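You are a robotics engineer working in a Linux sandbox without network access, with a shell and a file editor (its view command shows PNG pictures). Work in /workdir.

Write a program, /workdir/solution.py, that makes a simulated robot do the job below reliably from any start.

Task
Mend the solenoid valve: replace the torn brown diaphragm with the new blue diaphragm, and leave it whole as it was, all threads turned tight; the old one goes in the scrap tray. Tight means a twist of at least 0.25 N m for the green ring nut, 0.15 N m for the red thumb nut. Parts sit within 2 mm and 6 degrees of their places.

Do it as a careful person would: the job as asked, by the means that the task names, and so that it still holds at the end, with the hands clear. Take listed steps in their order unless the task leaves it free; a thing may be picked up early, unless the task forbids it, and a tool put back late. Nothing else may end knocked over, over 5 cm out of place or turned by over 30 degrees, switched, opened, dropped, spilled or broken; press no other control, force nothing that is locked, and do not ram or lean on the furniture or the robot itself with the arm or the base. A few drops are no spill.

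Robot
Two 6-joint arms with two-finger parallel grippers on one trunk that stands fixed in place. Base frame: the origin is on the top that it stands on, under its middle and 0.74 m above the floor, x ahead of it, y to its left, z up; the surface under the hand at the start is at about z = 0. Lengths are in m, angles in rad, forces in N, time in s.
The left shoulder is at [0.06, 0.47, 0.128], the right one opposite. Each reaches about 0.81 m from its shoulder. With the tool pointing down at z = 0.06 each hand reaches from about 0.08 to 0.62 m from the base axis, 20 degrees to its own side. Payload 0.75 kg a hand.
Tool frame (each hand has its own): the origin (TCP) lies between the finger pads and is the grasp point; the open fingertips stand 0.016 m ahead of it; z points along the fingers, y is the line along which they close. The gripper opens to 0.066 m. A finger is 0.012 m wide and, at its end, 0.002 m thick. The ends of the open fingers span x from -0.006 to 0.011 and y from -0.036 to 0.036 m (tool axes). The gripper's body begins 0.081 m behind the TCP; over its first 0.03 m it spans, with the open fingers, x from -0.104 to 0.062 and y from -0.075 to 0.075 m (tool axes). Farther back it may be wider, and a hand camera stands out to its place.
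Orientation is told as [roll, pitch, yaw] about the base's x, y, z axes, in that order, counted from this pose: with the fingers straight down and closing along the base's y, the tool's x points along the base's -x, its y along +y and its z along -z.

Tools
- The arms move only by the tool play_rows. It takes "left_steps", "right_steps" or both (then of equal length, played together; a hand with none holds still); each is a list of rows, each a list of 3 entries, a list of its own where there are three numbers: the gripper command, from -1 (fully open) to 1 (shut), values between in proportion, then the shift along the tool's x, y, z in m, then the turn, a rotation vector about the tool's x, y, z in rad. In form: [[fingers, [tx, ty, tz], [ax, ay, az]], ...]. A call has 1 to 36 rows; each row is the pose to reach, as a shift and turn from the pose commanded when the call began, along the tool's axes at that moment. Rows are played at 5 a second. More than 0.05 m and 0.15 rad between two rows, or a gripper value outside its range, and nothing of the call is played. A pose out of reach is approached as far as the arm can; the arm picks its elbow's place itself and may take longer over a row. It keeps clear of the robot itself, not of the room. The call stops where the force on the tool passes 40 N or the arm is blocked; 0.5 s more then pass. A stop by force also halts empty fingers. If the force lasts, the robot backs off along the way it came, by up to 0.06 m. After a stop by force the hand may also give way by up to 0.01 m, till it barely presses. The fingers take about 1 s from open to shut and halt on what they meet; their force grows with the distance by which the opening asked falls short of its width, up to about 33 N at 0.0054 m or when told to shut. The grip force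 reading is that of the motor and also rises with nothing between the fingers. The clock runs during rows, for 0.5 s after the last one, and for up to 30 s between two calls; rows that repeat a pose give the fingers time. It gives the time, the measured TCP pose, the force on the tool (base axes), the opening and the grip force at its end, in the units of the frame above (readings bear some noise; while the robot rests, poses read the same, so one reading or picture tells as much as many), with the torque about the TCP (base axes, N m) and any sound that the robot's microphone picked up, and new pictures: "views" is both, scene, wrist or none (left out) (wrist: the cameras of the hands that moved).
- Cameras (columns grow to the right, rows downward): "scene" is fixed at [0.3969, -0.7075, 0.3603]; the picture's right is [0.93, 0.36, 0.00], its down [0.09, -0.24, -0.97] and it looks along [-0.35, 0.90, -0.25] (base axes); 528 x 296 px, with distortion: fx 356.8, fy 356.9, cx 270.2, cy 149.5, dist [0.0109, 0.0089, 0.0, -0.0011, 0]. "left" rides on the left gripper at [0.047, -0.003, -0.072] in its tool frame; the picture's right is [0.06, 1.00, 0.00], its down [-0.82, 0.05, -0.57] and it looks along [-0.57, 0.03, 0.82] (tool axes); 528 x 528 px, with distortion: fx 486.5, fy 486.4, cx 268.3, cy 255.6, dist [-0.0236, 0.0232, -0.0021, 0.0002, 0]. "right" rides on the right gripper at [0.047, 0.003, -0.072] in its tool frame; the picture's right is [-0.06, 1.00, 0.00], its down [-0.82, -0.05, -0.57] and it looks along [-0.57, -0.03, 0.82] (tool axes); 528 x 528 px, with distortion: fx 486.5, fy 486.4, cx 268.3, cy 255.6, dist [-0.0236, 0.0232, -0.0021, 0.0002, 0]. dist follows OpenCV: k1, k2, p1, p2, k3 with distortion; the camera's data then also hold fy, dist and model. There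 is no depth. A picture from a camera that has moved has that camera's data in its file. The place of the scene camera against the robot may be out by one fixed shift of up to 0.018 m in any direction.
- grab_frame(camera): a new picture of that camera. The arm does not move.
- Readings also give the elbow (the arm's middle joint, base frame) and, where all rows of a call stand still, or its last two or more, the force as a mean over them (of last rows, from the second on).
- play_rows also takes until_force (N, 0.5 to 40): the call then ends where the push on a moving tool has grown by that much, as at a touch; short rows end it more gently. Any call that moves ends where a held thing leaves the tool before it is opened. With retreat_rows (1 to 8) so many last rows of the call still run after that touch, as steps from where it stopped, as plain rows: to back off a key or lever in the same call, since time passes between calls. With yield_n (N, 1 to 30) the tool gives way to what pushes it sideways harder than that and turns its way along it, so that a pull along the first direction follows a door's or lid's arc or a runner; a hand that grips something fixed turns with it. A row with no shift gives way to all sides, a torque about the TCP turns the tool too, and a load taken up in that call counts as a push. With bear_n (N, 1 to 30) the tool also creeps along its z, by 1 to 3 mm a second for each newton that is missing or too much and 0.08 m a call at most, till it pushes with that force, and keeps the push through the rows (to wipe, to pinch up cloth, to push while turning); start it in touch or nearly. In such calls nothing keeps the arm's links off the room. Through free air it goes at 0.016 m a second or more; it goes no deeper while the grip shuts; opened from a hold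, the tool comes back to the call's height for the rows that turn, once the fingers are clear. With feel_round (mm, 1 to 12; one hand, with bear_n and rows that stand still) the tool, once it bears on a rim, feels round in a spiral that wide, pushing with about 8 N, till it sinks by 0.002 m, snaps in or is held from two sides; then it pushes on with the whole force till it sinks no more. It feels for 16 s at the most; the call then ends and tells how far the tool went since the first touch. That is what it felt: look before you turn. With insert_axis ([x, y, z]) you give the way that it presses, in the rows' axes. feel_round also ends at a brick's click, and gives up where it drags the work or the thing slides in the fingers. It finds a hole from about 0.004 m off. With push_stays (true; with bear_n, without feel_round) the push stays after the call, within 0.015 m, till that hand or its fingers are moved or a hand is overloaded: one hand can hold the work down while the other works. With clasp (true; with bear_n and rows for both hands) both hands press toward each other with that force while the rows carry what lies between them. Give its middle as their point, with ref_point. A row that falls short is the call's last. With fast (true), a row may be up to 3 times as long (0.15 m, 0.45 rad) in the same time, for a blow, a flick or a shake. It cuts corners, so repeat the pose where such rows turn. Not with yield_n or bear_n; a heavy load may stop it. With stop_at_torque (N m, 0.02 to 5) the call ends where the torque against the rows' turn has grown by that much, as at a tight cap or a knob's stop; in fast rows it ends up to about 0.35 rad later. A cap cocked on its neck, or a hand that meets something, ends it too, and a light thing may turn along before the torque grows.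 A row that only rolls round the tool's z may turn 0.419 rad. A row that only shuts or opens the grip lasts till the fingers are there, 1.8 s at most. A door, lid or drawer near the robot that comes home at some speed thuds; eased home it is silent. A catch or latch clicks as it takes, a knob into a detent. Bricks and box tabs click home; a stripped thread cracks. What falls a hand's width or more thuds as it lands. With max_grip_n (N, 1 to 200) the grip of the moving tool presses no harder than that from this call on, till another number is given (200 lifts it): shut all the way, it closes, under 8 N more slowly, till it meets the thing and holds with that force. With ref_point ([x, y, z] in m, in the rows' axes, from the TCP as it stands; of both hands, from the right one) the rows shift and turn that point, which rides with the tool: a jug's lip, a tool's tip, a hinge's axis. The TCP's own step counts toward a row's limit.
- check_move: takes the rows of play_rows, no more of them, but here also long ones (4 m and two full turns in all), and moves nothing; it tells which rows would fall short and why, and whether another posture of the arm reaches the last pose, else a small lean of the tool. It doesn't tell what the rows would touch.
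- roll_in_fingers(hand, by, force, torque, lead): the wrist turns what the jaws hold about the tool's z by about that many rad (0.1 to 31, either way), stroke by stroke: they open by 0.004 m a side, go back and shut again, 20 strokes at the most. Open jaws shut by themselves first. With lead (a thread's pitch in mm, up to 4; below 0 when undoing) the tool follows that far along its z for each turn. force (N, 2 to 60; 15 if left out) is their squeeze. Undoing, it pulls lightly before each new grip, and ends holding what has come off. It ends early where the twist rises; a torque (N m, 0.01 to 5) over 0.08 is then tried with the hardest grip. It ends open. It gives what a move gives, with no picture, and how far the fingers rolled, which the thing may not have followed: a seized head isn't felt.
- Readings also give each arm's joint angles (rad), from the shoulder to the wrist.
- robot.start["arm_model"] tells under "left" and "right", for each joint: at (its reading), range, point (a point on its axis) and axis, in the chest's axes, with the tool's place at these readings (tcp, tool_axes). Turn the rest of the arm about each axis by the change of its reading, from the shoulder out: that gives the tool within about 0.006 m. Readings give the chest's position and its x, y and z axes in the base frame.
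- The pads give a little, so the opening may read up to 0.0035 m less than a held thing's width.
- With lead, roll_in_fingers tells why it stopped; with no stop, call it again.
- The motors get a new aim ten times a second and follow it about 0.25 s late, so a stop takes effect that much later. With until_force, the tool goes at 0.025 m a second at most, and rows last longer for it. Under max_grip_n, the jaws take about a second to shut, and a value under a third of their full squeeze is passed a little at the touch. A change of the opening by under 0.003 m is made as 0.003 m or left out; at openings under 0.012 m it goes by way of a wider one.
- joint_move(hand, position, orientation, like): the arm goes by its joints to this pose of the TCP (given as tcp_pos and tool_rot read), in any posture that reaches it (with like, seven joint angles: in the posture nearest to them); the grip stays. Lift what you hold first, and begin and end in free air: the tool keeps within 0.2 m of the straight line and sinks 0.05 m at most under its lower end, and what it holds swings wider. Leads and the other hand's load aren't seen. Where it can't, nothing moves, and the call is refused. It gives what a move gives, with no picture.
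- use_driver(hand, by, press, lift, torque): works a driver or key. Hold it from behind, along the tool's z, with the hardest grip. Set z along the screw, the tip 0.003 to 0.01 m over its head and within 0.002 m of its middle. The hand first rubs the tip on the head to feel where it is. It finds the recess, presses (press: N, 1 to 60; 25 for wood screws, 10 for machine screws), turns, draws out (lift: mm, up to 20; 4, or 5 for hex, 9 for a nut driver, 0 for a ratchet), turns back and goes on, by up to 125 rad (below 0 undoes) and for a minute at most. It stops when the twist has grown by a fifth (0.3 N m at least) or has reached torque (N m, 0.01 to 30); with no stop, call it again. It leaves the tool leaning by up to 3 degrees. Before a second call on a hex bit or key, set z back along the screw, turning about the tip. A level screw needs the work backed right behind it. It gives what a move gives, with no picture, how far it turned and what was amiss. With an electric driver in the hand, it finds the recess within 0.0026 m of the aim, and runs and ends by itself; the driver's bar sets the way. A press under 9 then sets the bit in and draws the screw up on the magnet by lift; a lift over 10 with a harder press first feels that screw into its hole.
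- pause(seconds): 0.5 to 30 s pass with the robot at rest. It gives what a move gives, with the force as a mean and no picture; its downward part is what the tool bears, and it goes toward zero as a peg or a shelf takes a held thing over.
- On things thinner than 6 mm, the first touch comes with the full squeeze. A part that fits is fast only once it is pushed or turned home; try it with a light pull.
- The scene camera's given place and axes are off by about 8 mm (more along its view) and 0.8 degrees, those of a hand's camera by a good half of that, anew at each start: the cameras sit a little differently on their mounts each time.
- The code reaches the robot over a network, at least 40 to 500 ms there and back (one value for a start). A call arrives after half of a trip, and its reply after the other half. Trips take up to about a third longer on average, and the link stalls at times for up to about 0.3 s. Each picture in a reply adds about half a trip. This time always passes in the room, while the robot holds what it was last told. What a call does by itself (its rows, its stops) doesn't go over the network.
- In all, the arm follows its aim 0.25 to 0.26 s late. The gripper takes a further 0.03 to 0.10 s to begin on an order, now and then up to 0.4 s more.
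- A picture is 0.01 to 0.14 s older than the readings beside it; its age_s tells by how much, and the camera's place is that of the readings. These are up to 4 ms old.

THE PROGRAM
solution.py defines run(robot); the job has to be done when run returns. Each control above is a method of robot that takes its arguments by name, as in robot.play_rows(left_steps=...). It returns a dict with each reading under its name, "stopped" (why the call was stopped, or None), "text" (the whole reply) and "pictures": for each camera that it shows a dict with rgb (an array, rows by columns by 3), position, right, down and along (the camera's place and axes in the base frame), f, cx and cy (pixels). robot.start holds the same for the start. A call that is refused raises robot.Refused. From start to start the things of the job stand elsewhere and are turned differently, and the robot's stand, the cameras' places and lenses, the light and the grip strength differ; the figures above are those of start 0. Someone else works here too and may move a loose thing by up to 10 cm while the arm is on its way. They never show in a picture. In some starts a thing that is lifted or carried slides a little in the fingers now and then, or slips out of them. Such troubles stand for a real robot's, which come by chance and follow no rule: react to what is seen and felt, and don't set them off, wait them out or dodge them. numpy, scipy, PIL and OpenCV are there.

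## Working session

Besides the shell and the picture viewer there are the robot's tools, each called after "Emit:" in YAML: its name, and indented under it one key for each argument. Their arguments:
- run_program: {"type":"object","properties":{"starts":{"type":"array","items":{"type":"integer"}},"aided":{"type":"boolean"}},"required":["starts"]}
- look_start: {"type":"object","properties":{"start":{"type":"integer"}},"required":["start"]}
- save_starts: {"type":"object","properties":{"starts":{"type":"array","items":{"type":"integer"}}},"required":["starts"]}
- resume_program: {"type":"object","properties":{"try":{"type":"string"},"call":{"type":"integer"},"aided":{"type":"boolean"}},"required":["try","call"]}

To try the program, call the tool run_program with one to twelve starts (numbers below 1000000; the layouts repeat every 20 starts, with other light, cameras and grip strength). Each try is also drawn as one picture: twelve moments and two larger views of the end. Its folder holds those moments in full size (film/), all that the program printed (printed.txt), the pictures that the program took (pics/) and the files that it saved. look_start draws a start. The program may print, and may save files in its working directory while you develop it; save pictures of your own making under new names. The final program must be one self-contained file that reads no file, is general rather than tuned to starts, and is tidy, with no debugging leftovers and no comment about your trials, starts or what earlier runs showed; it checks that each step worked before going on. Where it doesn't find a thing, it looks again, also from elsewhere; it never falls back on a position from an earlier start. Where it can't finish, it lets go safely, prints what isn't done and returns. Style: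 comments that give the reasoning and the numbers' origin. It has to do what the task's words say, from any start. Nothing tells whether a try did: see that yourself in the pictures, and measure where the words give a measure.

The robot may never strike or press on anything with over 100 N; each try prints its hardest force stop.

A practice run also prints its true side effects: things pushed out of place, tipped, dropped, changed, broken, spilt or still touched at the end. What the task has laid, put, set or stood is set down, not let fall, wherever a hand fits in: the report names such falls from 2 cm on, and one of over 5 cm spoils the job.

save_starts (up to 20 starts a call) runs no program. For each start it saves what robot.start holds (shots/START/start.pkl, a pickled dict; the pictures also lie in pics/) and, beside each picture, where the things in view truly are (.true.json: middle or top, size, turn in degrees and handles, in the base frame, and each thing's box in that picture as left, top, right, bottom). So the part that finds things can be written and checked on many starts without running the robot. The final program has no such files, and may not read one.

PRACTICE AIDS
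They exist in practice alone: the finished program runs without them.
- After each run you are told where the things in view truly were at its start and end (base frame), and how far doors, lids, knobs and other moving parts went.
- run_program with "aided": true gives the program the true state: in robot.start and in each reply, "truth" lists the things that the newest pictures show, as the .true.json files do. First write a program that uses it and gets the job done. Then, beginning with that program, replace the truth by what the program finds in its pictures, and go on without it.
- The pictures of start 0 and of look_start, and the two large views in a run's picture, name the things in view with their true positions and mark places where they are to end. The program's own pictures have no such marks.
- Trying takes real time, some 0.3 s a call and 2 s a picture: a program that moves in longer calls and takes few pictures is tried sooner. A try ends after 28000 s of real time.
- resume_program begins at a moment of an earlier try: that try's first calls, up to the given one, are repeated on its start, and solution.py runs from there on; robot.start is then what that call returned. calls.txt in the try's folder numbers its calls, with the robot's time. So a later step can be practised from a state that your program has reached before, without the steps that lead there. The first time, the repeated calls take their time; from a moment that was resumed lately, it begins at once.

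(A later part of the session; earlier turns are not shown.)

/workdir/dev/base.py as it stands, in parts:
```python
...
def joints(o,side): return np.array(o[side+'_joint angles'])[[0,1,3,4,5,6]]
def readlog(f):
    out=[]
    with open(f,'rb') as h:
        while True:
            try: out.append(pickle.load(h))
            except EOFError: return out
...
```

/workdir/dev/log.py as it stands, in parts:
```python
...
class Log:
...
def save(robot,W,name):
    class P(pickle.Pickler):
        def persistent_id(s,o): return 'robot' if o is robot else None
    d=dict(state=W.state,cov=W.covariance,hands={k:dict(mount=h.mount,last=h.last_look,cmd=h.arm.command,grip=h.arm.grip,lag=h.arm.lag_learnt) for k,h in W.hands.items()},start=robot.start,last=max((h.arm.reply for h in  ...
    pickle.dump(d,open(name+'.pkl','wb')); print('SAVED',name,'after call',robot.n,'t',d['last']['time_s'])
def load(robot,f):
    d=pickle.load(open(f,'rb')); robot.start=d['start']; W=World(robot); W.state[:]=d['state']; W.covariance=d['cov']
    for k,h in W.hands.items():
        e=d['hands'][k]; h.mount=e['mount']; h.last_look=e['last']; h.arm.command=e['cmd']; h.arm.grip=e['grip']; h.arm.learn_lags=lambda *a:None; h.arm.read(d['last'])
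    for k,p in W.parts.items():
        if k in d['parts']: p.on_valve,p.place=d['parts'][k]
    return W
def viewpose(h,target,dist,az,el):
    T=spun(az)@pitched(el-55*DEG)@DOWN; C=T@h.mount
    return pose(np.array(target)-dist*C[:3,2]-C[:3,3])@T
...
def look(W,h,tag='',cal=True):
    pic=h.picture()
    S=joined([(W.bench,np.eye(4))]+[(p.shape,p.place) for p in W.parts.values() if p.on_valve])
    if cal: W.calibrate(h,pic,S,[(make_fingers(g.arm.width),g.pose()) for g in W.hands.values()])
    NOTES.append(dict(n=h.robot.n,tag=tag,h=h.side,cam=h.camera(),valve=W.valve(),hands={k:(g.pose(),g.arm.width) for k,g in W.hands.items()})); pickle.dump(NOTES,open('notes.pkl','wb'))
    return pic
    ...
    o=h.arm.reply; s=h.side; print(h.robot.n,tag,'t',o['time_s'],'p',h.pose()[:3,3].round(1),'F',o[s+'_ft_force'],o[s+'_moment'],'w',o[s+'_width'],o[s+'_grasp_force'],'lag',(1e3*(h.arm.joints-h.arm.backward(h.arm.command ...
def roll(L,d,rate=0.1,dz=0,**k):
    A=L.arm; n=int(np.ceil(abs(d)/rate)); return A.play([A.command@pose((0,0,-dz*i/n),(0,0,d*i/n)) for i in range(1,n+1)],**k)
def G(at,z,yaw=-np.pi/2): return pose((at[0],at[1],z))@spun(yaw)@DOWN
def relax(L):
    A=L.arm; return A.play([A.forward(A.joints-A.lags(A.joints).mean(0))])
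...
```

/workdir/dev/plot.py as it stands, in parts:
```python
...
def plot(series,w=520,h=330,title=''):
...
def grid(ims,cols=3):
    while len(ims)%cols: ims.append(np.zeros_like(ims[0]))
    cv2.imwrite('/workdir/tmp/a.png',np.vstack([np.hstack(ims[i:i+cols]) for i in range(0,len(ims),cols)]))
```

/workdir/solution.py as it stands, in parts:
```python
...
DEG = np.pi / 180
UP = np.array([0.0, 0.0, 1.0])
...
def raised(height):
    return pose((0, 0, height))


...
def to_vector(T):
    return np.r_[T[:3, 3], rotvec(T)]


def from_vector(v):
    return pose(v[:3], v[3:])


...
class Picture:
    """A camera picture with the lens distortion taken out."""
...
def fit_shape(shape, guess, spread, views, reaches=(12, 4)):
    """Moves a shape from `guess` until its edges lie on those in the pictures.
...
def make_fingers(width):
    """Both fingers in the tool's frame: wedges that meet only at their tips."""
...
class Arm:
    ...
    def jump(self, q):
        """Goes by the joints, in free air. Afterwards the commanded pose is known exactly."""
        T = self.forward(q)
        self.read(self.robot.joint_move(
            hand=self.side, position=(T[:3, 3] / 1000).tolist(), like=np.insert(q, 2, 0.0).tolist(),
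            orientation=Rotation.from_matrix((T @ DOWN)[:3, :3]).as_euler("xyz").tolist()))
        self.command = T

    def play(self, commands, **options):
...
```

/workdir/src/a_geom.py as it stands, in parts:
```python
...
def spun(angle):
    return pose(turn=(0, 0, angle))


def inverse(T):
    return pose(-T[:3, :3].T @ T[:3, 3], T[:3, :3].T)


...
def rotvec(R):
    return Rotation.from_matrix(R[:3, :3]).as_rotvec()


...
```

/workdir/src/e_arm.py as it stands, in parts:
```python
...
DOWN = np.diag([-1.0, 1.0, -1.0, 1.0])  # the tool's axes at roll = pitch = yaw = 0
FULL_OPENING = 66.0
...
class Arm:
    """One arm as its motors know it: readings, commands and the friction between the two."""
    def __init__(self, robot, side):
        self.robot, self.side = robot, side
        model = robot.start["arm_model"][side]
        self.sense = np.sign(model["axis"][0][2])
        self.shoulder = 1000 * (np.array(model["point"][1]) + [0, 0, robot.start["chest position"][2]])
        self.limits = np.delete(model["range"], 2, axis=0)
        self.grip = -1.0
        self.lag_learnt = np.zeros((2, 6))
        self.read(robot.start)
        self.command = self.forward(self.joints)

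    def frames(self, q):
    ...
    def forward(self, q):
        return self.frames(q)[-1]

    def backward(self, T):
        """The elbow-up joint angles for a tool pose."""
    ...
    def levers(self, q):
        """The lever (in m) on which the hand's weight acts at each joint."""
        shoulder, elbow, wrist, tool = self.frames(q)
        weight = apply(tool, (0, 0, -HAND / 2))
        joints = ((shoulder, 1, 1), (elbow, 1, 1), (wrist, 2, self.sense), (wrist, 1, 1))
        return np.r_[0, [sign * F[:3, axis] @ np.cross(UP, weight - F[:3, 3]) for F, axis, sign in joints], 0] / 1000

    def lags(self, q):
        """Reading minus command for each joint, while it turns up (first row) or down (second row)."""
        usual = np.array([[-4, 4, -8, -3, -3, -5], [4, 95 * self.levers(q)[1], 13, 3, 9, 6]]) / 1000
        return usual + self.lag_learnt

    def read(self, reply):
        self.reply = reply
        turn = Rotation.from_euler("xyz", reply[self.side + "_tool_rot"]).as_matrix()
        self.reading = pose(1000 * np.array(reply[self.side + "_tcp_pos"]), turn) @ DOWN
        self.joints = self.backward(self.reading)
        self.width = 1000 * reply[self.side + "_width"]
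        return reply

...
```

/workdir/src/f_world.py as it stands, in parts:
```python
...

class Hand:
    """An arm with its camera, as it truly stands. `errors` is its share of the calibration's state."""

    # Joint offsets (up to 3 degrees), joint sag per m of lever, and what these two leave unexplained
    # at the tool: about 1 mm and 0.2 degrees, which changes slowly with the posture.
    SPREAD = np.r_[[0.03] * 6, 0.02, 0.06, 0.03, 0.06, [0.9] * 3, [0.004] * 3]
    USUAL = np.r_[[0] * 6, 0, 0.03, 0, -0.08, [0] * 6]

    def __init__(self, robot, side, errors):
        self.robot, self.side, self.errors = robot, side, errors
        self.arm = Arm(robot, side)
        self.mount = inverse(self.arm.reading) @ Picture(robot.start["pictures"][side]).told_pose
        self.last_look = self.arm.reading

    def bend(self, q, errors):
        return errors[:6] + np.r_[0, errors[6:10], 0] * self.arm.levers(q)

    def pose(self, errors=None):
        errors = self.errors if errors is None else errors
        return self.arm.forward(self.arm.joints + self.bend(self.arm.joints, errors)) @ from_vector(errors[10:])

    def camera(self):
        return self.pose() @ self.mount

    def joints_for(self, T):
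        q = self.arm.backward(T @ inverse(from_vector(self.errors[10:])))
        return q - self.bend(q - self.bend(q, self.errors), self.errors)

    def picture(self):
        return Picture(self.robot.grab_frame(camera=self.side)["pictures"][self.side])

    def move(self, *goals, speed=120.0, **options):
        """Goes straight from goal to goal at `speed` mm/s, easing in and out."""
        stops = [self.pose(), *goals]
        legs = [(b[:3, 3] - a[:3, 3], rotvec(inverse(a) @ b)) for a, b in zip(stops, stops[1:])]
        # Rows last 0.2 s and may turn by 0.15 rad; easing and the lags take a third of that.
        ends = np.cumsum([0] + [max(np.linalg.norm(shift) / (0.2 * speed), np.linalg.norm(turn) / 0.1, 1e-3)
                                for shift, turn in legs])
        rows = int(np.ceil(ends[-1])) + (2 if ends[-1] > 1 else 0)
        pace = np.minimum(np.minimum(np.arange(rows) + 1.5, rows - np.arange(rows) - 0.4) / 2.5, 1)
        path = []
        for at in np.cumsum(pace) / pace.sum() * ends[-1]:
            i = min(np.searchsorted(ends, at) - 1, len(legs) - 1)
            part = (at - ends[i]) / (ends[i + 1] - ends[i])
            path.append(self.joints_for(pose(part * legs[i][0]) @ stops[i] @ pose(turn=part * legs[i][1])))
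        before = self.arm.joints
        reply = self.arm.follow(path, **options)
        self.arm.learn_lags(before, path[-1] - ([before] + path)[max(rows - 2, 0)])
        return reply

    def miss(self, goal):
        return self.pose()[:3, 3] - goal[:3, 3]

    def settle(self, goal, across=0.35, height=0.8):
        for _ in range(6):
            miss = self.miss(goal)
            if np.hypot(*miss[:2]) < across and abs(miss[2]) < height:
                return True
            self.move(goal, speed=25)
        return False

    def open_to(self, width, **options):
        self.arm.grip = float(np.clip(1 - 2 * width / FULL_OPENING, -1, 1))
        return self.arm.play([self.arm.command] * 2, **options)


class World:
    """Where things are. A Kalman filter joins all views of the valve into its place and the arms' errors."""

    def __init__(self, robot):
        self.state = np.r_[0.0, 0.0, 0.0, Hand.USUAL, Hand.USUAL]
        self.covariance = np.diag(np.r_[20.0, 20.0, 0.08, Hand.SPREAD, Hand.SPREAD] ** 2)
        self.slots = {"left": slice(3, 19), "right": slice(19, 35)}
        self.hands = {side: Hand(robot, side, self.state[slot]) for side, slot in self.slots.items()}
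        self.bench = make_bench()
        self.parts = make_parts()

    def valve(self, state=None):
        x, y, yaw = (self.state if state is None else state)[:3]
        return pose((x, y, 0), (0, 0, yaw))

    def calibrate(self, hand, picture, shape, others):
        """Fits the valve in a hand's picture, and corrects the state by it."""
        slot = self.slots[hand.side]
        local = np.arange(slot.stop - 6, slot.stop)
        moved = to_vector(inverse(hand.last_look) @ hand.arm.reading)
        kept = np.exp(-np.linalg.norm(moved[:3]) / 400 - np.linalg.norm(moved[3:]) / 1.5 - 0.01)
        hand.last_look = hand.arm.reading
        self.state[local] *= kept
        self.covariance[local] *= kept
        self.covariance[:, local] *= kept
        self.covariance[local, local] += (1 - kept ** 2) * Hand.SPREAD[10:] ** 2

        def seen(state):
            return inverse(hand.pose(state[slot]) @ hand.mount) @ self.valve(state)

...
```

```bash
cd /workdir && cat > dev/an3.py <<'EOF'
from viz import *
from plot import *
np.set_printoptions(precision=3,suppress=True,linewidth=200)
class R: pass
def track(runs,side='left'):
    out=[]; A=None
    for run in runs:
        for name,k,o in readlog(run+'/log.pkl'):
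            if name=='start':
                if A is None: r=R(); r.start=o; A=Arm(r,side); ok=False
                continue
            if name=='joint_move' and k['hand']==side:
                A.command=pose(1000*np.array(k['position']),Rotation.from_euler('xyz',k['orientation']).as_matrix())@DOWN; ok=True
            elif name=='play_rows' and side+'_steps' in k:
                r=k[side+'_steps'][-1]; A.command=A.command@pose(1000*np.array(r[1]),r[2])
                if o['stopped']: ok=False
            else: continue
            q0=A.joints; A.read(o); q=A.joints
            J=np.array([np.r_[(A.forward(q+1e-5*e)[:3,3]-A.forward(q)[:3,3])/1e-2,rotvec(A.forward(q+1e-5*e)@inverse(A.forward(q)))/1e-5] for e in np.eye(6)])
            tau=J@np.r_[o[side+'_ft_force'],o[side+'_moment']]
            if ok: out.append(np.r_[q,q-A.backward(A.command),tau,q-q0,A.levers(q)])
    return np.array(out).reshape(-1,5,6)
if __name__=='__main__':
    D=track(['/workdir/runs/%03d_start1'%i for i in (8,11,12,13,14,15,16,17,18)])
    grid([plot([(D[:,1,j]*1e3,D[:,2,j])],title='j%d lag vs tau'%j) for j in range(6)])
    for j in range(6): print(j,np.polyfit(D[:,1,j],D[:,2,j],1))
EOF
cd dev && python an3.py
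```

```text
0 [156.734  -0.109]
1 [32.772 -0.252]
2 [335.744  -2.112]
3 [63.464  0.014]
4 [-98.212  -0.16 ]
5 [ 6.331 -0.003]
```

View /workdir/tmp/a.png

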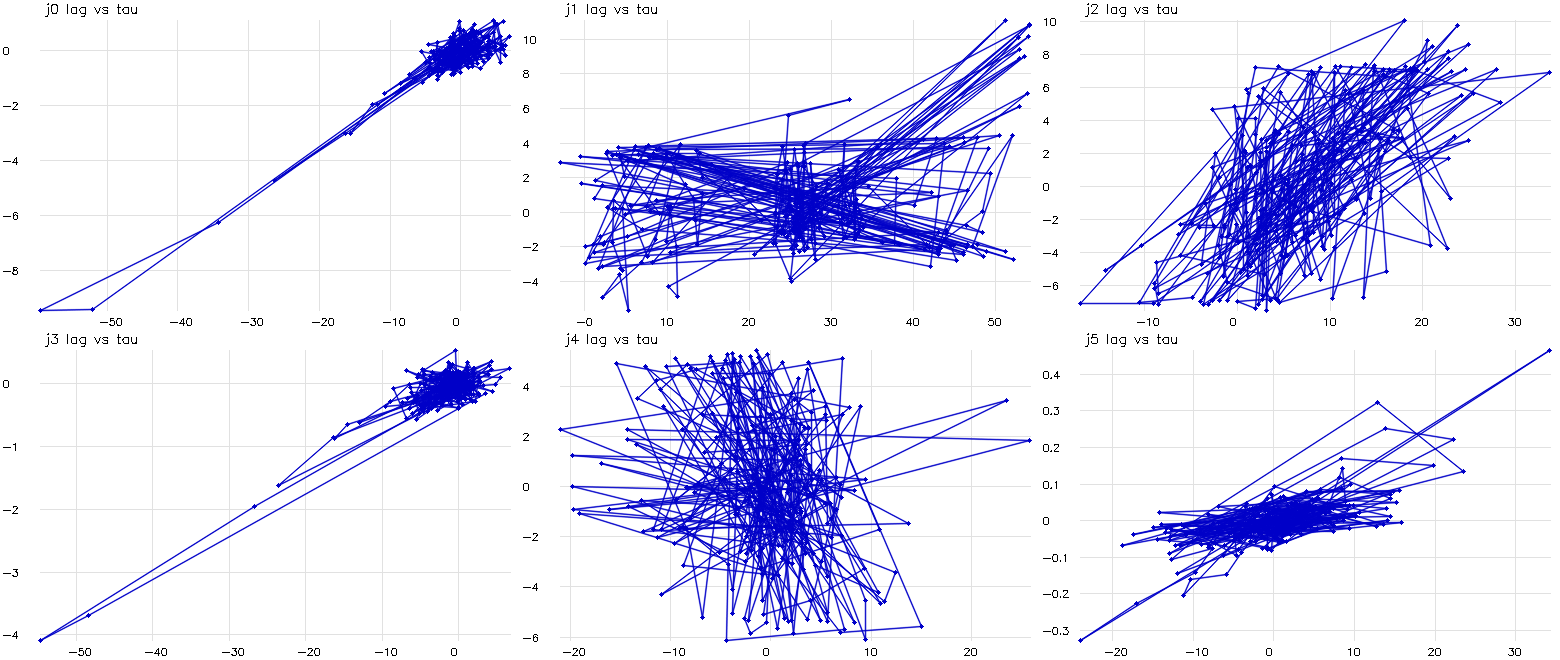

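```bash
cd /workdir && cat > dev/e11.py <<'EOF'
def run(robot):
    robot=Log(robot); A=Arm(robot,'left')
    q=A.backward(G((250,130),200)); A.jump(q); D=[]
    for s,n in ((2,40),(5,20),(10,14),(20,8),(40,5)):
        for sg in (1,-1):
            for i in range(n):
                q=q+sg*s/1000*np.array([1,1,-1,1,1,1]); A.play([A.forward(q)]); D.append((q,A.joints,np.delete(A.reply['left_joint angles'],2)))
    np.save('d.npy',D)
EOF
cat src/*.py dev/log.py dev/e11.py > solution.py
```

```text
(no output)
```

Emit:
run_program:
  starts: [1]
  aided: true

```text
start 1: the program ran to its end; ended at 135 s after 175 calls; force stops 0; side effects: none; picture: runs/019_start1/film.png
truly, at the start (base frame, m): new blue diaphragm middle [0.289, 0.274, 0.013], turned 39.0 degrees; grey valve bonnet middle [0.25, 0.0, 0.097], turned -90.0 degrees; solenoid coil middle [0.25, -0.009, 0.11], turned -90.0 degrees; green ring nut middle [0.25, 0.0, 0.065], turned -90.0 degrees; red thumb nut middle [0.25, 0.0, 0.13], turned -90.0 degrees; scrap tray top [0.139, -0.252, 0.004], turned -56.0 degrees; leaflet middle [0.513, -0.024, 0.133], turned -110.0 degrees; scrap tray middle [0.139, -0.252, 0.018], turned -56.0 degrees
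truly, at the end (base frame, m): new blue diaphragm middle [0.289, 0.274, 0.013], turned 39.0 degrees; grey valve bonnet middle [0.25, 0.0, 0.097], turned -90.0 degrees; solenoid coil middle [0.25, -0.009, 0.11], turned -90.0 degrees; green ring nut middle [0.25, 0.0, 0.065], turned -90.0 degrees; red thumb nut middle [0.25, 0.0, 0.13], turned -90.0 degrees; scrap tray top [0.139, -0.252, 0.004], turned -56.0 degrees; leaflet middle [0.513, -0.024, 0.133], turned -110.0 degrees; scrap tray middle [0.139, -0.252, 0.018], turned -56.0 degrees
```

```bash
cd /workdir/dev && python - <<'EOF'
from plot import *
import numpy as np
D=np.load('../runs/019_start1/d.npy'); n=np.arange(len(D))
grid([plot([(n,(D[:,1,j]-D[:,0,j])*1e3),(n,np.sign(np.r_[0,np.diff(D[:,0,j])]))],title='j%d lag'%j) for j in range(6)])
EOF
```

```text
(no output)
```

View /workdir/tmp/a.png

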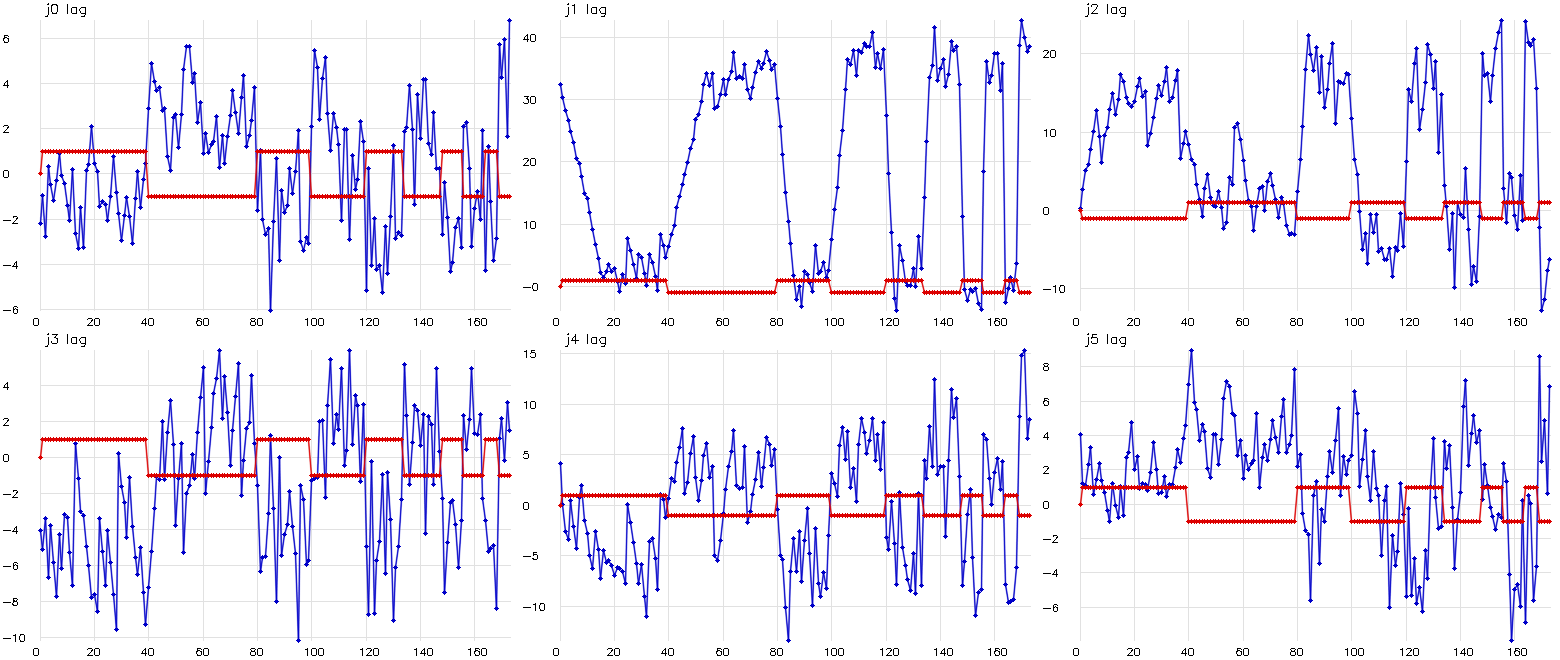

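```bash
cd /workdir/dev && python - <<'EOF'
from plot import *
import numpy as np
D=np.load('../runs/019_start1/d.npy'); n=np.arange(len(D))
segs=[(0,40),(80,100),(120,134),(40,80),(100,120),(134,148)]
grid([plot([((D[a:b,0,j]-D[0,0,j])*1e3,(D[a:b,1,j]-D[a:b,0,j])*1e3) for a,b in segs[:5]],title='j%d lag'%j) for j in range(6)])
np.set_printoptions(precision=1,suppress=True,linewidth=200)
for j in range(6): print(j,np.round(np.diff(D[:80,2,j])*1e3/1.534).astype(int))
EOF
```

```text
0 [ 3  0  3  0  1  2  3  0  1  1  1  2  0  1  3  0  3  1  2  1  1  0  1  1  1  1  3  0  1  0  2  2  0  0  4  2  0  1  2  0  0 -1 -3 -1 -1 -3 -2 -1  0 -1 -3  0  0  0 -2 -3 -1 -1 -1 -3  0 -3 -1 -1  0 -4
  0 -2 -1  0  0 -2 -3  0 -1 -3 -1  0 -1]
1 [ 0  0  0  0  0  0  0  0  0  0  0  1  0  0  0  0  2  1  0  2  0  0  4  0  5  1  0  0  3  0  0  1  3  0  0  0  8  0  0  0  0  0  0  0  0  0  0  0  0  0 -1  0  1 -1 -3  0 -5 -1  0  0 -3  0  0  0 -3 -3
  0  0 -5 -2  0  0  0 -3 -1  0 -3 -2  0]
2 [ 0  0  0  0  0  0 -3 -3  0  0  0  0 -3 -1  0 -1 -3 -1 -1 -1  0 -1 -3  0 -5 -2  0  0  0 -1 -1  0 -5  0  0 -1 -8  0  0  0  0  0  0  0  0  3  3  0  0  3  1  0  0  2  5  1  6  0  0  0  0  0  0  0  3  2
  1  0  5  1  0  0  0  3  1  0  0  1  1]
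3 [ 0  3  0  3  0  0  2  1  3  1  0  0  7  0  0  1  0  1  0  1  0  6  0  0  3  0  0  0  8  1  0  0  3  0  0  0  3  1  0  0  0 -1  0  0  0 -3  0  0 -3 -5  1  0 -6  0  0  0 -2  0  0  0 -7  0  0  0 -1  0
 -5  0 -1 -4  0  0  0 -7  0  0  0 -1 -3]
4 [-3  0  0  5  0  0  3  3  0  0  0  0  5  0  0  2  1  0  1  2  1  1  1  0  7  0  0  0  0  3  0  0  7  0  0  0  7  1  0  0  0 -1  0  0  0 -6  0  0  0 -6 -1  0  0 -1 -4  0 -8  0  0  0  0  0  0  0 -6 -1
  0  0 -6  0  0  0  0 -6  0  0 -1 -1 -1]
5 [ 0  1  3  0  1  1  4  0  1  0  1  3  0  1  3  1  3  2  1  1  1  0  1  1  0  2  4  0  1  0  3  2  0  1  3  2  0  3  2  0  0 -2 -3 -2 -1 -3 -1 -3  0  0 -3  0  0  0 -3 -3 -1 -2 -1 -2  0 -3 -1 -1  0 -3
  0 -2 -3  0  0 -2 -3  0  0 -3 -1  0 -1]
```

View /workdir/tmp/a.png

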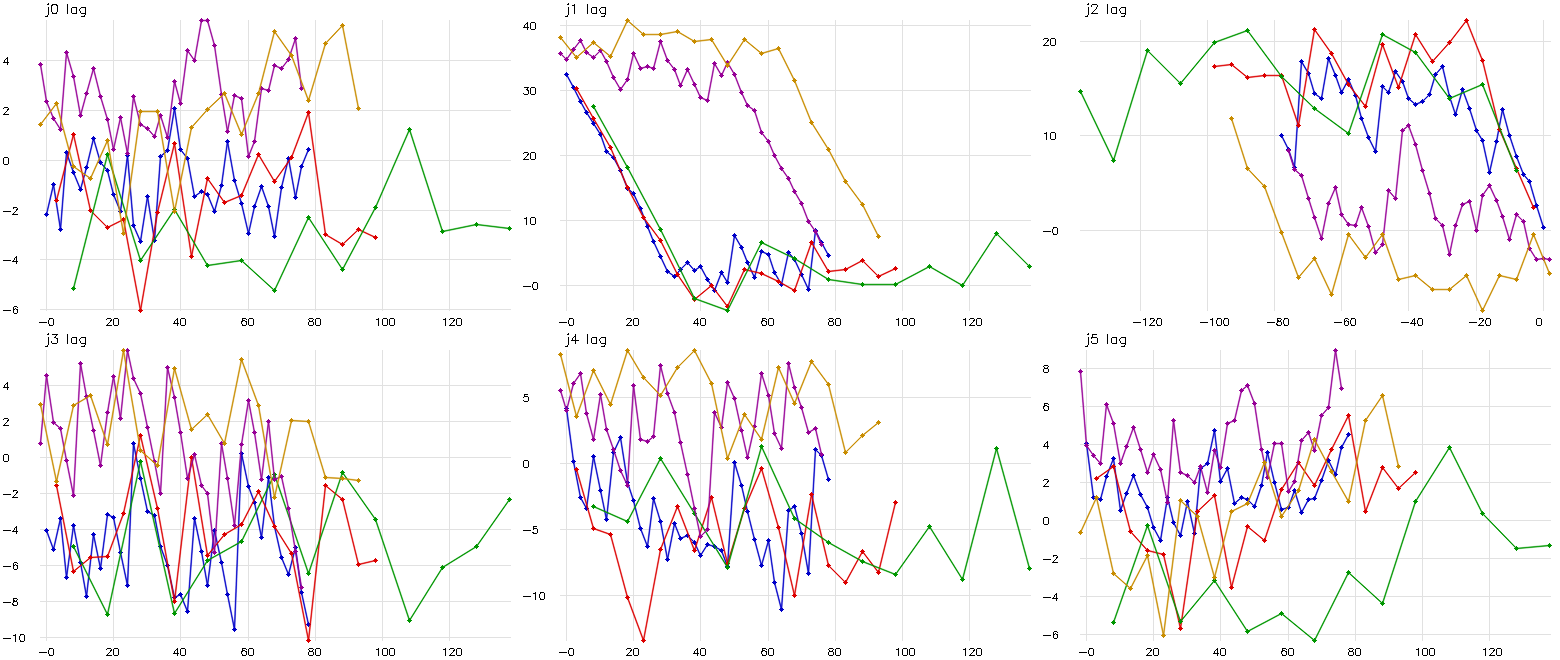

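```bash
cd /workdir && cat > dev/e11.py <<'EOF'
def run(robot):
    robot=Log(robot); A=Arm(robot,'left')
    q=A.backward(G((250,130),200)); A.jump(q); D=[]
    E=np.eye(6)
    def rec(): D.append((q,A.joints,np.delete(A.reply['left_joint angles'],2)))
    for j,s in ((5,1.0),(0,0.5)):
        for i in range(40):
            q=q+s/1000*E[j]; A.play([A.forward(q)]); rec()
    for i in range(40):
        q=q+0.5/1000*E[0]; A.play([A.forward(q+k*0.06*E[5]) for k in (1,2,1,0)]); rec()
    for i in range(40):
        q=q+0.5/1000*E[0]; A.jump(q); rec()
    for i in range(40):
        q=q+2/1000*np.array([1,1,-1,1,1,1]); A.jump(q); rec()
    for i in range(40):
        q=q+2/1000*np.array([1,1,-1,1,1,1]); A.play([A.forward(q+k*0.06*E[5]) for k in (1,2,1,0)]); rec()
    np.save('d.npy',D)
EOF
cat src/*.py dev/log.py dev/e11.py > solution.py
```

```text
(no output)
```

Emit:
run_program:
  starts: [1]
  aided: true

```text
start 1: the program ran to its end; ended at 234 s after 241 calls; force stops 0; side effects: none; picture: runs/020_start1/film.png
truly, at the start (base frame, m): new blue diaphragm middle [0.289, 0.274, 0.013], turned 39.0 degrees; grey valve bonnet middle [0.25, 0.0, 0.097], turned -90.0 degrees; solenoid coil middle [0.25, -0.009, 0.11], turned -90.0 degrees; green ring nut middle [0.25, 0.0, 0.065], turned -90.0 degrees; red thumb nut middle [0.25, 0.0, 0.13], turned -90.0 degrees; scrap tray top [0.139, -0.252, 0.004], turned -56.0 degrees; leaflet middle [0.513, -0.024, 0.133], turned -110.0 degrees; scrap tray middle [0.139, -0.252, 0.018], turned -56.0 degrees
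truly, at the end (base frame, m): new blue diaphragm middle [0.289, 0.274, 0.013], turned 39.0 degrees; grey valve bonnet middle [0.25, 0.0, 0.097], turned -90.0 degrees; solenoid coil middle [0.25, -0.009, 0.11], turned -90.0 degrees; green ring nut middle [0.25, 0.0, 0.065], turned -90.0 degrees; red thumb nut middle [0.25, 0.0, 0.13], turned -90.0 degrees; scrap tray top [0.139, -0.252, 0.004], turned -56.0 degrees; leaflet middle [0.513, -0.024, 0.133], turned -110.0 degrees; scrap tray middle [0.139, -0.252, 0.018], turned -56.0 degrees
```

```bash
cd /workdir/dev && python - <<'EOF'
from plot import *
import numpy as np
D=np.load('../runs/020_start1/d.npy'); n=np.arange(len(D))
grid([plot([(n[a:a+40],(D[a:a+40,1,j]-D[a:a+40,0,j])*1e3) for a in range(0,240,40)],title='j%d lag'%j) for j in range(6)])
EOF
```

```text
(no output)
```

View /workdir/tmp/a.png

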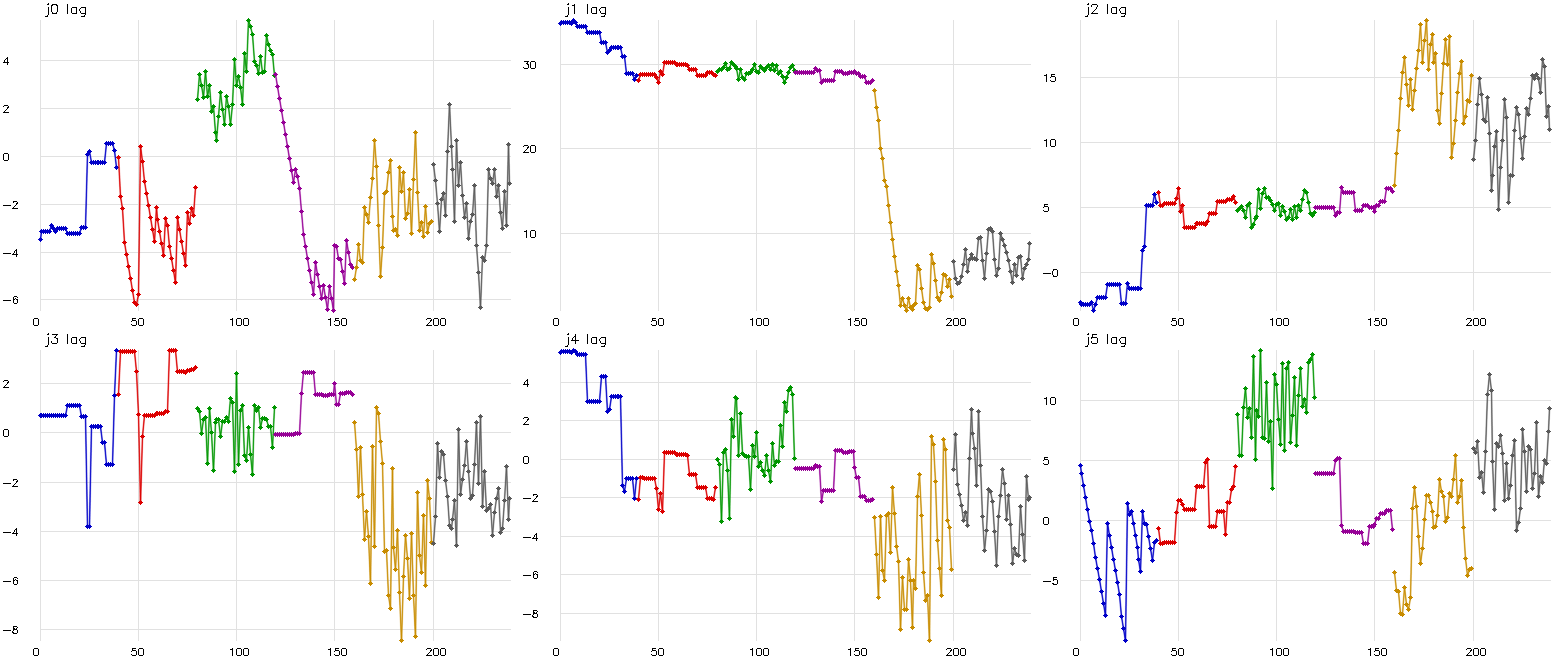

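```bash
cd /workdir/dev && python - <<'EOF'
from viz import *
from plot import *
class R: pass
r=R(); r.start=readlog('../runs/020_start1/log.pkl')[0][2]; A=Arm(r,'left')
ims=[]
for run,segs in (('020',[(a,a+40) for a in range(0,240,40)]),('019',[(0,80),(80,120),(120,148),(148,164),(164,174)])):
    D=np.load('../runs/%s_start1/d.npy'%run); n=np.arange(len(D))
    E=[]
    for c,q,qq in D:
        F=spun(-A.sense*c[0]); C=F@A.forward(c); T=F@A.forward(qq); U=F@A.forward(q)
        E.append(np.r_[T[:3,3]-C[:3,3],1e3*rotvec(T@inverse(C)),U[:3,3]-T[:3,3],1e3*rotvec(U@inverse(T))])
    E=np.array(E); print(E[:,6:].mean(0),E[:,6:].std(0))
    ims+=[plot([(n[a:b],E[a:b,j]) for a,b in segs],title=run+' '+'rad tan z rx ry rz'.split()[j]) for j in range(6)]
grid(ims)
EOF
```

```text
[ 0.0832 -0.0603  0.1936 -0.4586 -0.9504  0.5841] [0.1808 0.2762 0.2405 0.7528 1.0598 0.9442]
[ 0.0443 -0.0359  0.0318 -0.3392 -0.4729  0.9073] [0.2092 0.2687 0.2893 0.8638 1.121  0.932 ]
```

View /workdir/tmp/a.png

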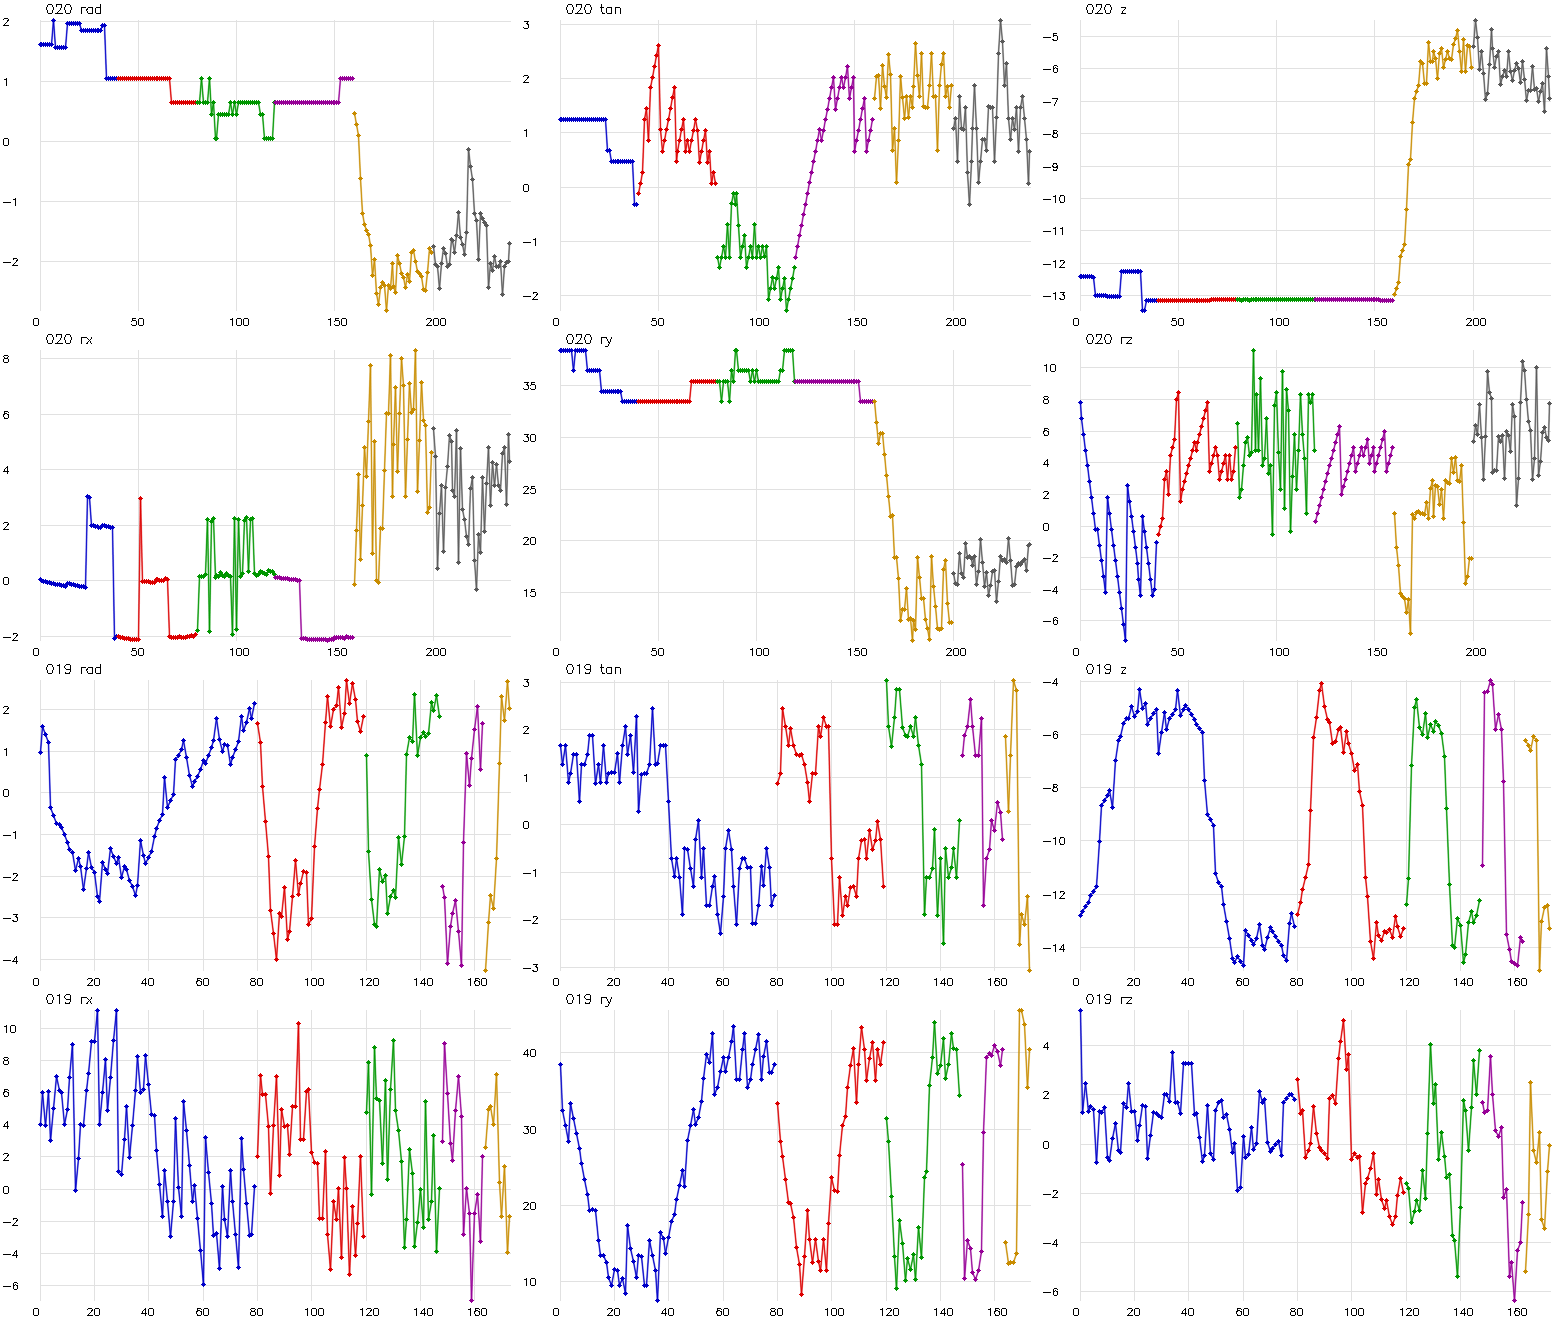

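```bash
cd /workdir && python - <<'EOF'
p='/workdir/src/e_arm.py'; s=open(p).read()
a=s.index('    def lags(self, q):')
s=s[:a]+'''    def command_for(self, q):
        """The command that brings the readings to `q`.

        A joint sags under the hand's weight, and sticks until its command leads it by some mrad (both from
        stepping each joint to and fro). `slack` tells on which side of that band each joint stands.
        """
        lever = self.levers(q)[1]
        sag, band = np.array([[0, 2 + 44 * lever, 6, -1, -0.5, 0], [2.2, 44 * lever - 2, 8, 2.2, 4, 3]]) / 1000
        return self.forward(q - sag + band * self.slack)

    def read(self, reply):
        self.reply = reply
        turn = Rotation.from_euler("xyz", reply[self.side + "_tool_rot"]).as_matrix()
        self.reading = pose(1000 * np.array(reply[self.side + "_tcp_pos"]), turn) @ DOWN
        self.joints = self.backward(self.reading)
        self.width = 1000 * reply[self.side + "_width"]
        return reply

    def jump(self, q):
        """Goes by the joints. This is the only call that names an absolute pose."""
        self.aim, self.slack = q, np.clip((q - self.joints) / 0.03, -1, 1)
        self.command = T = self.command_for(q)
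        self.read(self.robot.joint_move(
            hand=self.side, position=(T[:3, 3] / 1000).tolist(), like=np.insert(q, 2, 0.0).tolist(),
            orientation=Rotation.from_matrix((T @ DOWN)[:3, :3]).as_euler("xyz").tolist()))

    def play(self, commands, **options):
        """Plays commanded poses; returns why they were stopped, if they were."""
        for first in range(0, len(commands), 36):
            steps = [to_vector(inverse(self.command) @ T) for T in commands[first:first + 36]]
            rows = [[self.grip, (step[:3] / 1000).tolist(), step[3:].tolist()] for step in steps]
            stopped = self.read(self.robot.play_rows(**{self.side + "_steps": rows}, **options))["stopped"]
            self.command = commands[first + len(rows) - 1]
            if stopped:
                # Rows count from the commanded pose, and a stop leaves that some mm off the reading.
                self.jump(self.joints)
                return stopped
        return None

    def follow(self, path, **options):
        """Takes the readings along a path of joint angles; an extra first row takes up the slack."""
        turns = np.diff(np.vstack([self.aim, path]), axis=0)
        commands = []
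        for q, turn in zip([self.aim, *path], [turns[0], 0, *turns[1:]]):
            self.slack = np.clip(self.slack + turn / 0.0012, -1, 1)
            commands.append(self.command_for(q))
        self.aim = path[-1]
        return self.play(commands, **options)

    def roll(self, angle, pace=0.4, **options):
        """Turns the last joint alone, by `pace` rad a row. A positive angle does a thread up."""
        rows = int(np.ceil(abs(angle) / pace))
        self.aim = self.aim + self.sense * angle * np.eye(6)[5]
        return self.play([self.command @ spun(angle * (i + 1) / rows) for i in range(rows)], **options)


'''
s=s.replace('''        self.lag_learnt = np.zeros((2, 6))
        self.read(robot.start)
        self.command = self.forward(self.joints)
''','''        self.read(robot.start)
        self.aim, self.slack, self.command = self.joints, np.zeros(6), self.reading
''')
open(p,'w').write(s)

p='/workdir/src/f_world.py'; s=open(p).read()
a=s.index('class Hand:'); b=s.index('class World:')
s=s[:a]+'''class Hand:
    """An arm with its camera, as it truly stands. `errors` is its share of the calibration's state."""

    # Joint offsets (up to 3 degrees); joint sag per m of lever; what these two leave unexplained at the
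    # tool (about 1 mm and 0.2 degrees, changing slowly with the posture); and the camera's shift and turn.
    SPREAD = np.r_[[0.03] * 6, 0.02, 0.06, 0.03, 0.06, [0.8] * 3, [0.004] * 3, [0.5] * 3, [0.004] * 3]
    USUAL = np.r_[[0] * 6, 0, 0.03, 0, -0.08, [0] * 12]

    def __init__(self, robot, side, errors):
        self.robot, self.side, self.errors = robot, side, errors
        self.arm = Arm(robot, side)
        self.mount = inverse(self.arm.reading) @ Picture(robot.start["pictures"][side]).told_pose
        self.last_look = self.arm.reading

    def bend(self, q, errors):
        return errors[:6] + np.r_[0, errors[6:10], 0] * self.arm.levers(q)

    def pose_at(self, q, errors):
        T = self.arm.forward(q + self.bend(q, errors))
        return pose(T[:3, 3]) @ from_vector(errors[10:16]) @ pose(turn=T[:3, :3])

    def pose(self):
        return self.pose_at(self.arm.joints, self.errors)

    def aim(self):
        return self.pose_at(self.arm.aim, self.errors)

    def camera(self, errors=None):
        errors = self.errors if errors is None else errors
        return self.pose_at(self.arm.joints, errors) @ from_vector(errors[16:]) @ self.mount

    def joints_for(self, T):
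        q = self.arm.backward(pose(T[:3, 3] - self.errors[10:13], -self.errors[13:16]) @ pose(turn=T[:3, :3]))
        return q - self.bend(q - self.bend(q, self.errors), self.errors)

    def picture(self):
        return Picture(self.robot.grab_frame(camera=self.side)["pictures"][self.side])

    def move(self, *goals, speed=120.0, **options):
        """Goes straight from goal to goal at `speed` mm/s, easing in and out."""
        stops = [self.aim(), *goals]
        legs = [(b[:3, 3] - a[:3, 3], rotvec(inverse(a) @ b)) for a, b in zip(stops, stops[1:])]
        # Rows last 0.2 s and may turn by 0.15 rad; easing and the slack take a third of that.
        ends = np.cumsum([0] + [max(np.linalg.norm(shift) / (0.2 * speed), np.linalg.norm(turn) / 0.1, 1e-3)
                                for shift, turn in legs])
        rows = int(np.ceil(ends[-1])) + (2 if speed > 30 else 0)
        pace = np.clip(np.minimum(np.arange(rows) + 1.5, rows - np.arange(rows) - 0.4) / 2.5, min(30 / speed, 1), 1)
        path = []
        for at in np.cumsum(pace) / pace.sum() * ends[-1]:
            i = min(np.searchsorted(ends, at) - 1, len(legs) - 1)
            part = (at - ends[i]) / (ends[i + 1] - ends[i])
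            path.append(self.joints_for(pose(part * legs[i][0]) @ stops[i] @ pose(turn=part * legs[i][1])))
        return self.arm.follow(path, fast=True, **options)

    def shift(self, by, speed=20.0):
        return self.move(pose(by) @ self.aim(), speed=speed)

    def miss(self, goal):
        return self.pose()[:3, 3] - goal[:3, 3]

    def lower(self, goal, stages=(16, 8, 4)):
        """Comes down on `goal` in stages, each of which takes out part of the miss before it.

        Joints that keep turning one way have no slack, so this ends within about 0.5 mm.
        """
        bias = np.zeros(3)
        for i, height in enumerate([*stages, 0]):
            self.move(pose(bias + height * UP) @ goal, speed=25.0 if i else 50.0)
            bias -= self.miss(raised(height) @ goal) * (0.6 if i else 0.8)

    def open_to(self, width, **options):
        self.arm.grip = float(np.clip(1 - 2 * width / FULL_OPENING, -1, 1))
        return self.arm.play([self.arm.command] * 2, **options)


'''+s[b:]
s=s.replace('slice(3, 19), "right": slice(19, 35)','slice(3, 25), "right": slice(25, 47)')
s=s.replace('np.arange(slot.stop - 6, slot.stop)','slot.start + np.arange(10, 16)')
s=s.replace('inverse(hand.pose(state[slot]) @ hand.mount)','inverse(hand.camera(state[slot]))')
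open(p,'w').write(s)
p='/workdir/dev/log.py'; s=open(p).read()
s=s.replace("lag=h.arm.lag_learnt","aim=h.arm.aim,slack=h.arm.slack").replace("h.arm.learn_lags=lambda *a:None;","h.arm.aim=e['aim']; h.arm.slack=e['slack'];")
s=s[:s.index('def roll(')]+'''def G(at,z,yaw=-np.pi/2): return pose((at[0],at[1],z))@spun(yaw)@DOWN
'''
open(p,'w').write(s)
EOF
cat > dev/e12.py <<'EOF'
def run(robot):
    robot=Log(robot)
    T={t['name']:t for t in robot.start['truth']}
    W=World(robot); t=T['green ring nut']; W.state[:3]=t['centre'][0]*1e3,t['centre'][1]*1e3,t['yaw']*DEG
    W.covariance[:3,:3]*=1e-6
    for h in W.hands.values():
        f=fit_shape(make_fingers(h.arm.width),np.eye(4),[4,3,5,.004,.004,.004],[(Picture(robot.start['pictures'][h.side]),h.mount,[])],(70,30,12,4)); h.mount=inverse(f.pose)@h.mount
    L,R=W.hands['left'],W.hands['right']; v=W.valve()[:3,3]
    for h,s in ((R,-1),(L,1)):
        h.arm.jump(h.joints_for(viewpose(h,v+[0,0,50],330,-s*1.5,50*DEG))); look(W,h)
        for d,az,el in ((260,1.0,60),(260,1.9,45),(300,1.45,20)):
            h.move(viewpose(h,v+[0,0,80],d,-s*az,el*DEG)); look(W,h)
    L.move(G(v+[0,100,0],220))
    rng=np.random.default_rng(0); E=[]
    for i in range(24):
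        g=G((rng.uniform(150,250),rng.uniform(10,60)),rng.uniform(165,180)) if i%2 else G((rng.uniform(130,160),rng.uniform(170,220)),rng.uniform(50,100))
        a=L.aim(); a[2,3]=210; b=g.copy(); b[2,3]=210
        L.move(a,b,raised(30)@g); L.lower(g); m=L.miss(g); L.shift((0,0,-10)); E.append(np.r_[m,L.miss(raised(-10)@g),rotvec(L.pose()@inverse(g))/DEG])
    E=np.array(E); print(E[::2].round(1),E[1::2].round(1),E.std(0),sep='\n')
    L.move(G(v,200)); look(W,L)
    for y in (-0.5,-2.6,-1.57): L.move(G(v,180,y)); look(W,L)
    print(W.state[3:].reshape(2,-1))
    save(robot,W,'s0')
EOF
cat src/*.py dev/log.py dev/e12.py > solution.py
```

```text
(no output)
```

Emit:
run_program:
  starts: [1]
  aided: true

```text
start 1: the program crashed; ended at 2 s after 2 calls; force stops 0; side effects: none; picture: runs/021_start1/film.png
truly, at the start (base frame, m): new blue diaphragm middle [0.289, 0.274, 0.013], turned 39.0 degrees; grey valve bonnet middle [0.25, 0.0, 0.097], turned -90.0 degrees; solenoid coil middle [0.25, -0.009, 0.11], turned -90.0 degrees; green ring nut middle [0.25, 0.0, 0.065], turned -90.0 degrees; red thumb nut middle [0.25, 0.0, 0.13], turned -90.0 degrees; scrap tray top [0.139, -0.252, 0.004], turned -56.0 degrees; leaflet middle [0.513, -0.024, 0.133], turned -110.0 degrees; scrap tray middle [0.139, -0.252, 0.018], turned -56.0 degrees
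truly, at the end (base frame, m): new blue diaphragm middle [0.289, 0.274, 0.013], turned 39.0 degrees; grey valve bonnet middle [0.25, 0.0, 0.097], turned -90.0 degrees; solenoid coil middle [0.25, -0.009, 0.11], turned -90.0 degrees; green ring nut middle [0.25, 0.0, 0.065], turned -90.0 degrees; red thumb nut middle [0.25, 0.0, 0.13], turned -90.0 degrees; scrap tray top [0.139, -0.252, 0.004], turned -56.0 degrees; scrap tray middle [0.139, -0.252, 0.018], turned -56.0 degrees; leaflet middle [0.513, -0.024, 0.133], turned -110.0 degrees
Traceback (most recent call last):
  File "solution.py", line 690, in run
    h.arm.jump(h.joints_for(viewpose(h,v+[0,0,50],330,-s*1.5,50*DEG))); look(W,h)
                                                                        ~~~~^^^^^
  File "solution.py", line 675, in look
    if cal: W.calibrate(h,pic,S,[(make_fingers(g.arm.width),g.pose()) for g in W.hands.values()])
            ~~~~~~~~~~~^^^^^^^^^^^^^^^^^^^^^^^^^^^^^^^^^^^^^^^^^^^^^^^^^^^^^^^^^^^^^^^^^^^^^^^^^^
  File "solution.py", line 614, in calibrate
    self.covariance[local, local] += (1 - kept ** 2) * Hand.SPREAD[10:] ** 2
ValueError: operands could not be broadcast together with shapes (6,) (12,) (6,)
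```

```bash
cd /workdir && sed -i 's/Hand.SPREAD\[10:\] \*\* 2/Hand.SPREAD[10:16] ** 2/' src/f_world.py && cat src/*.py dev/log.py dev/e12.py > solution.py
```

```text
(no output)
```

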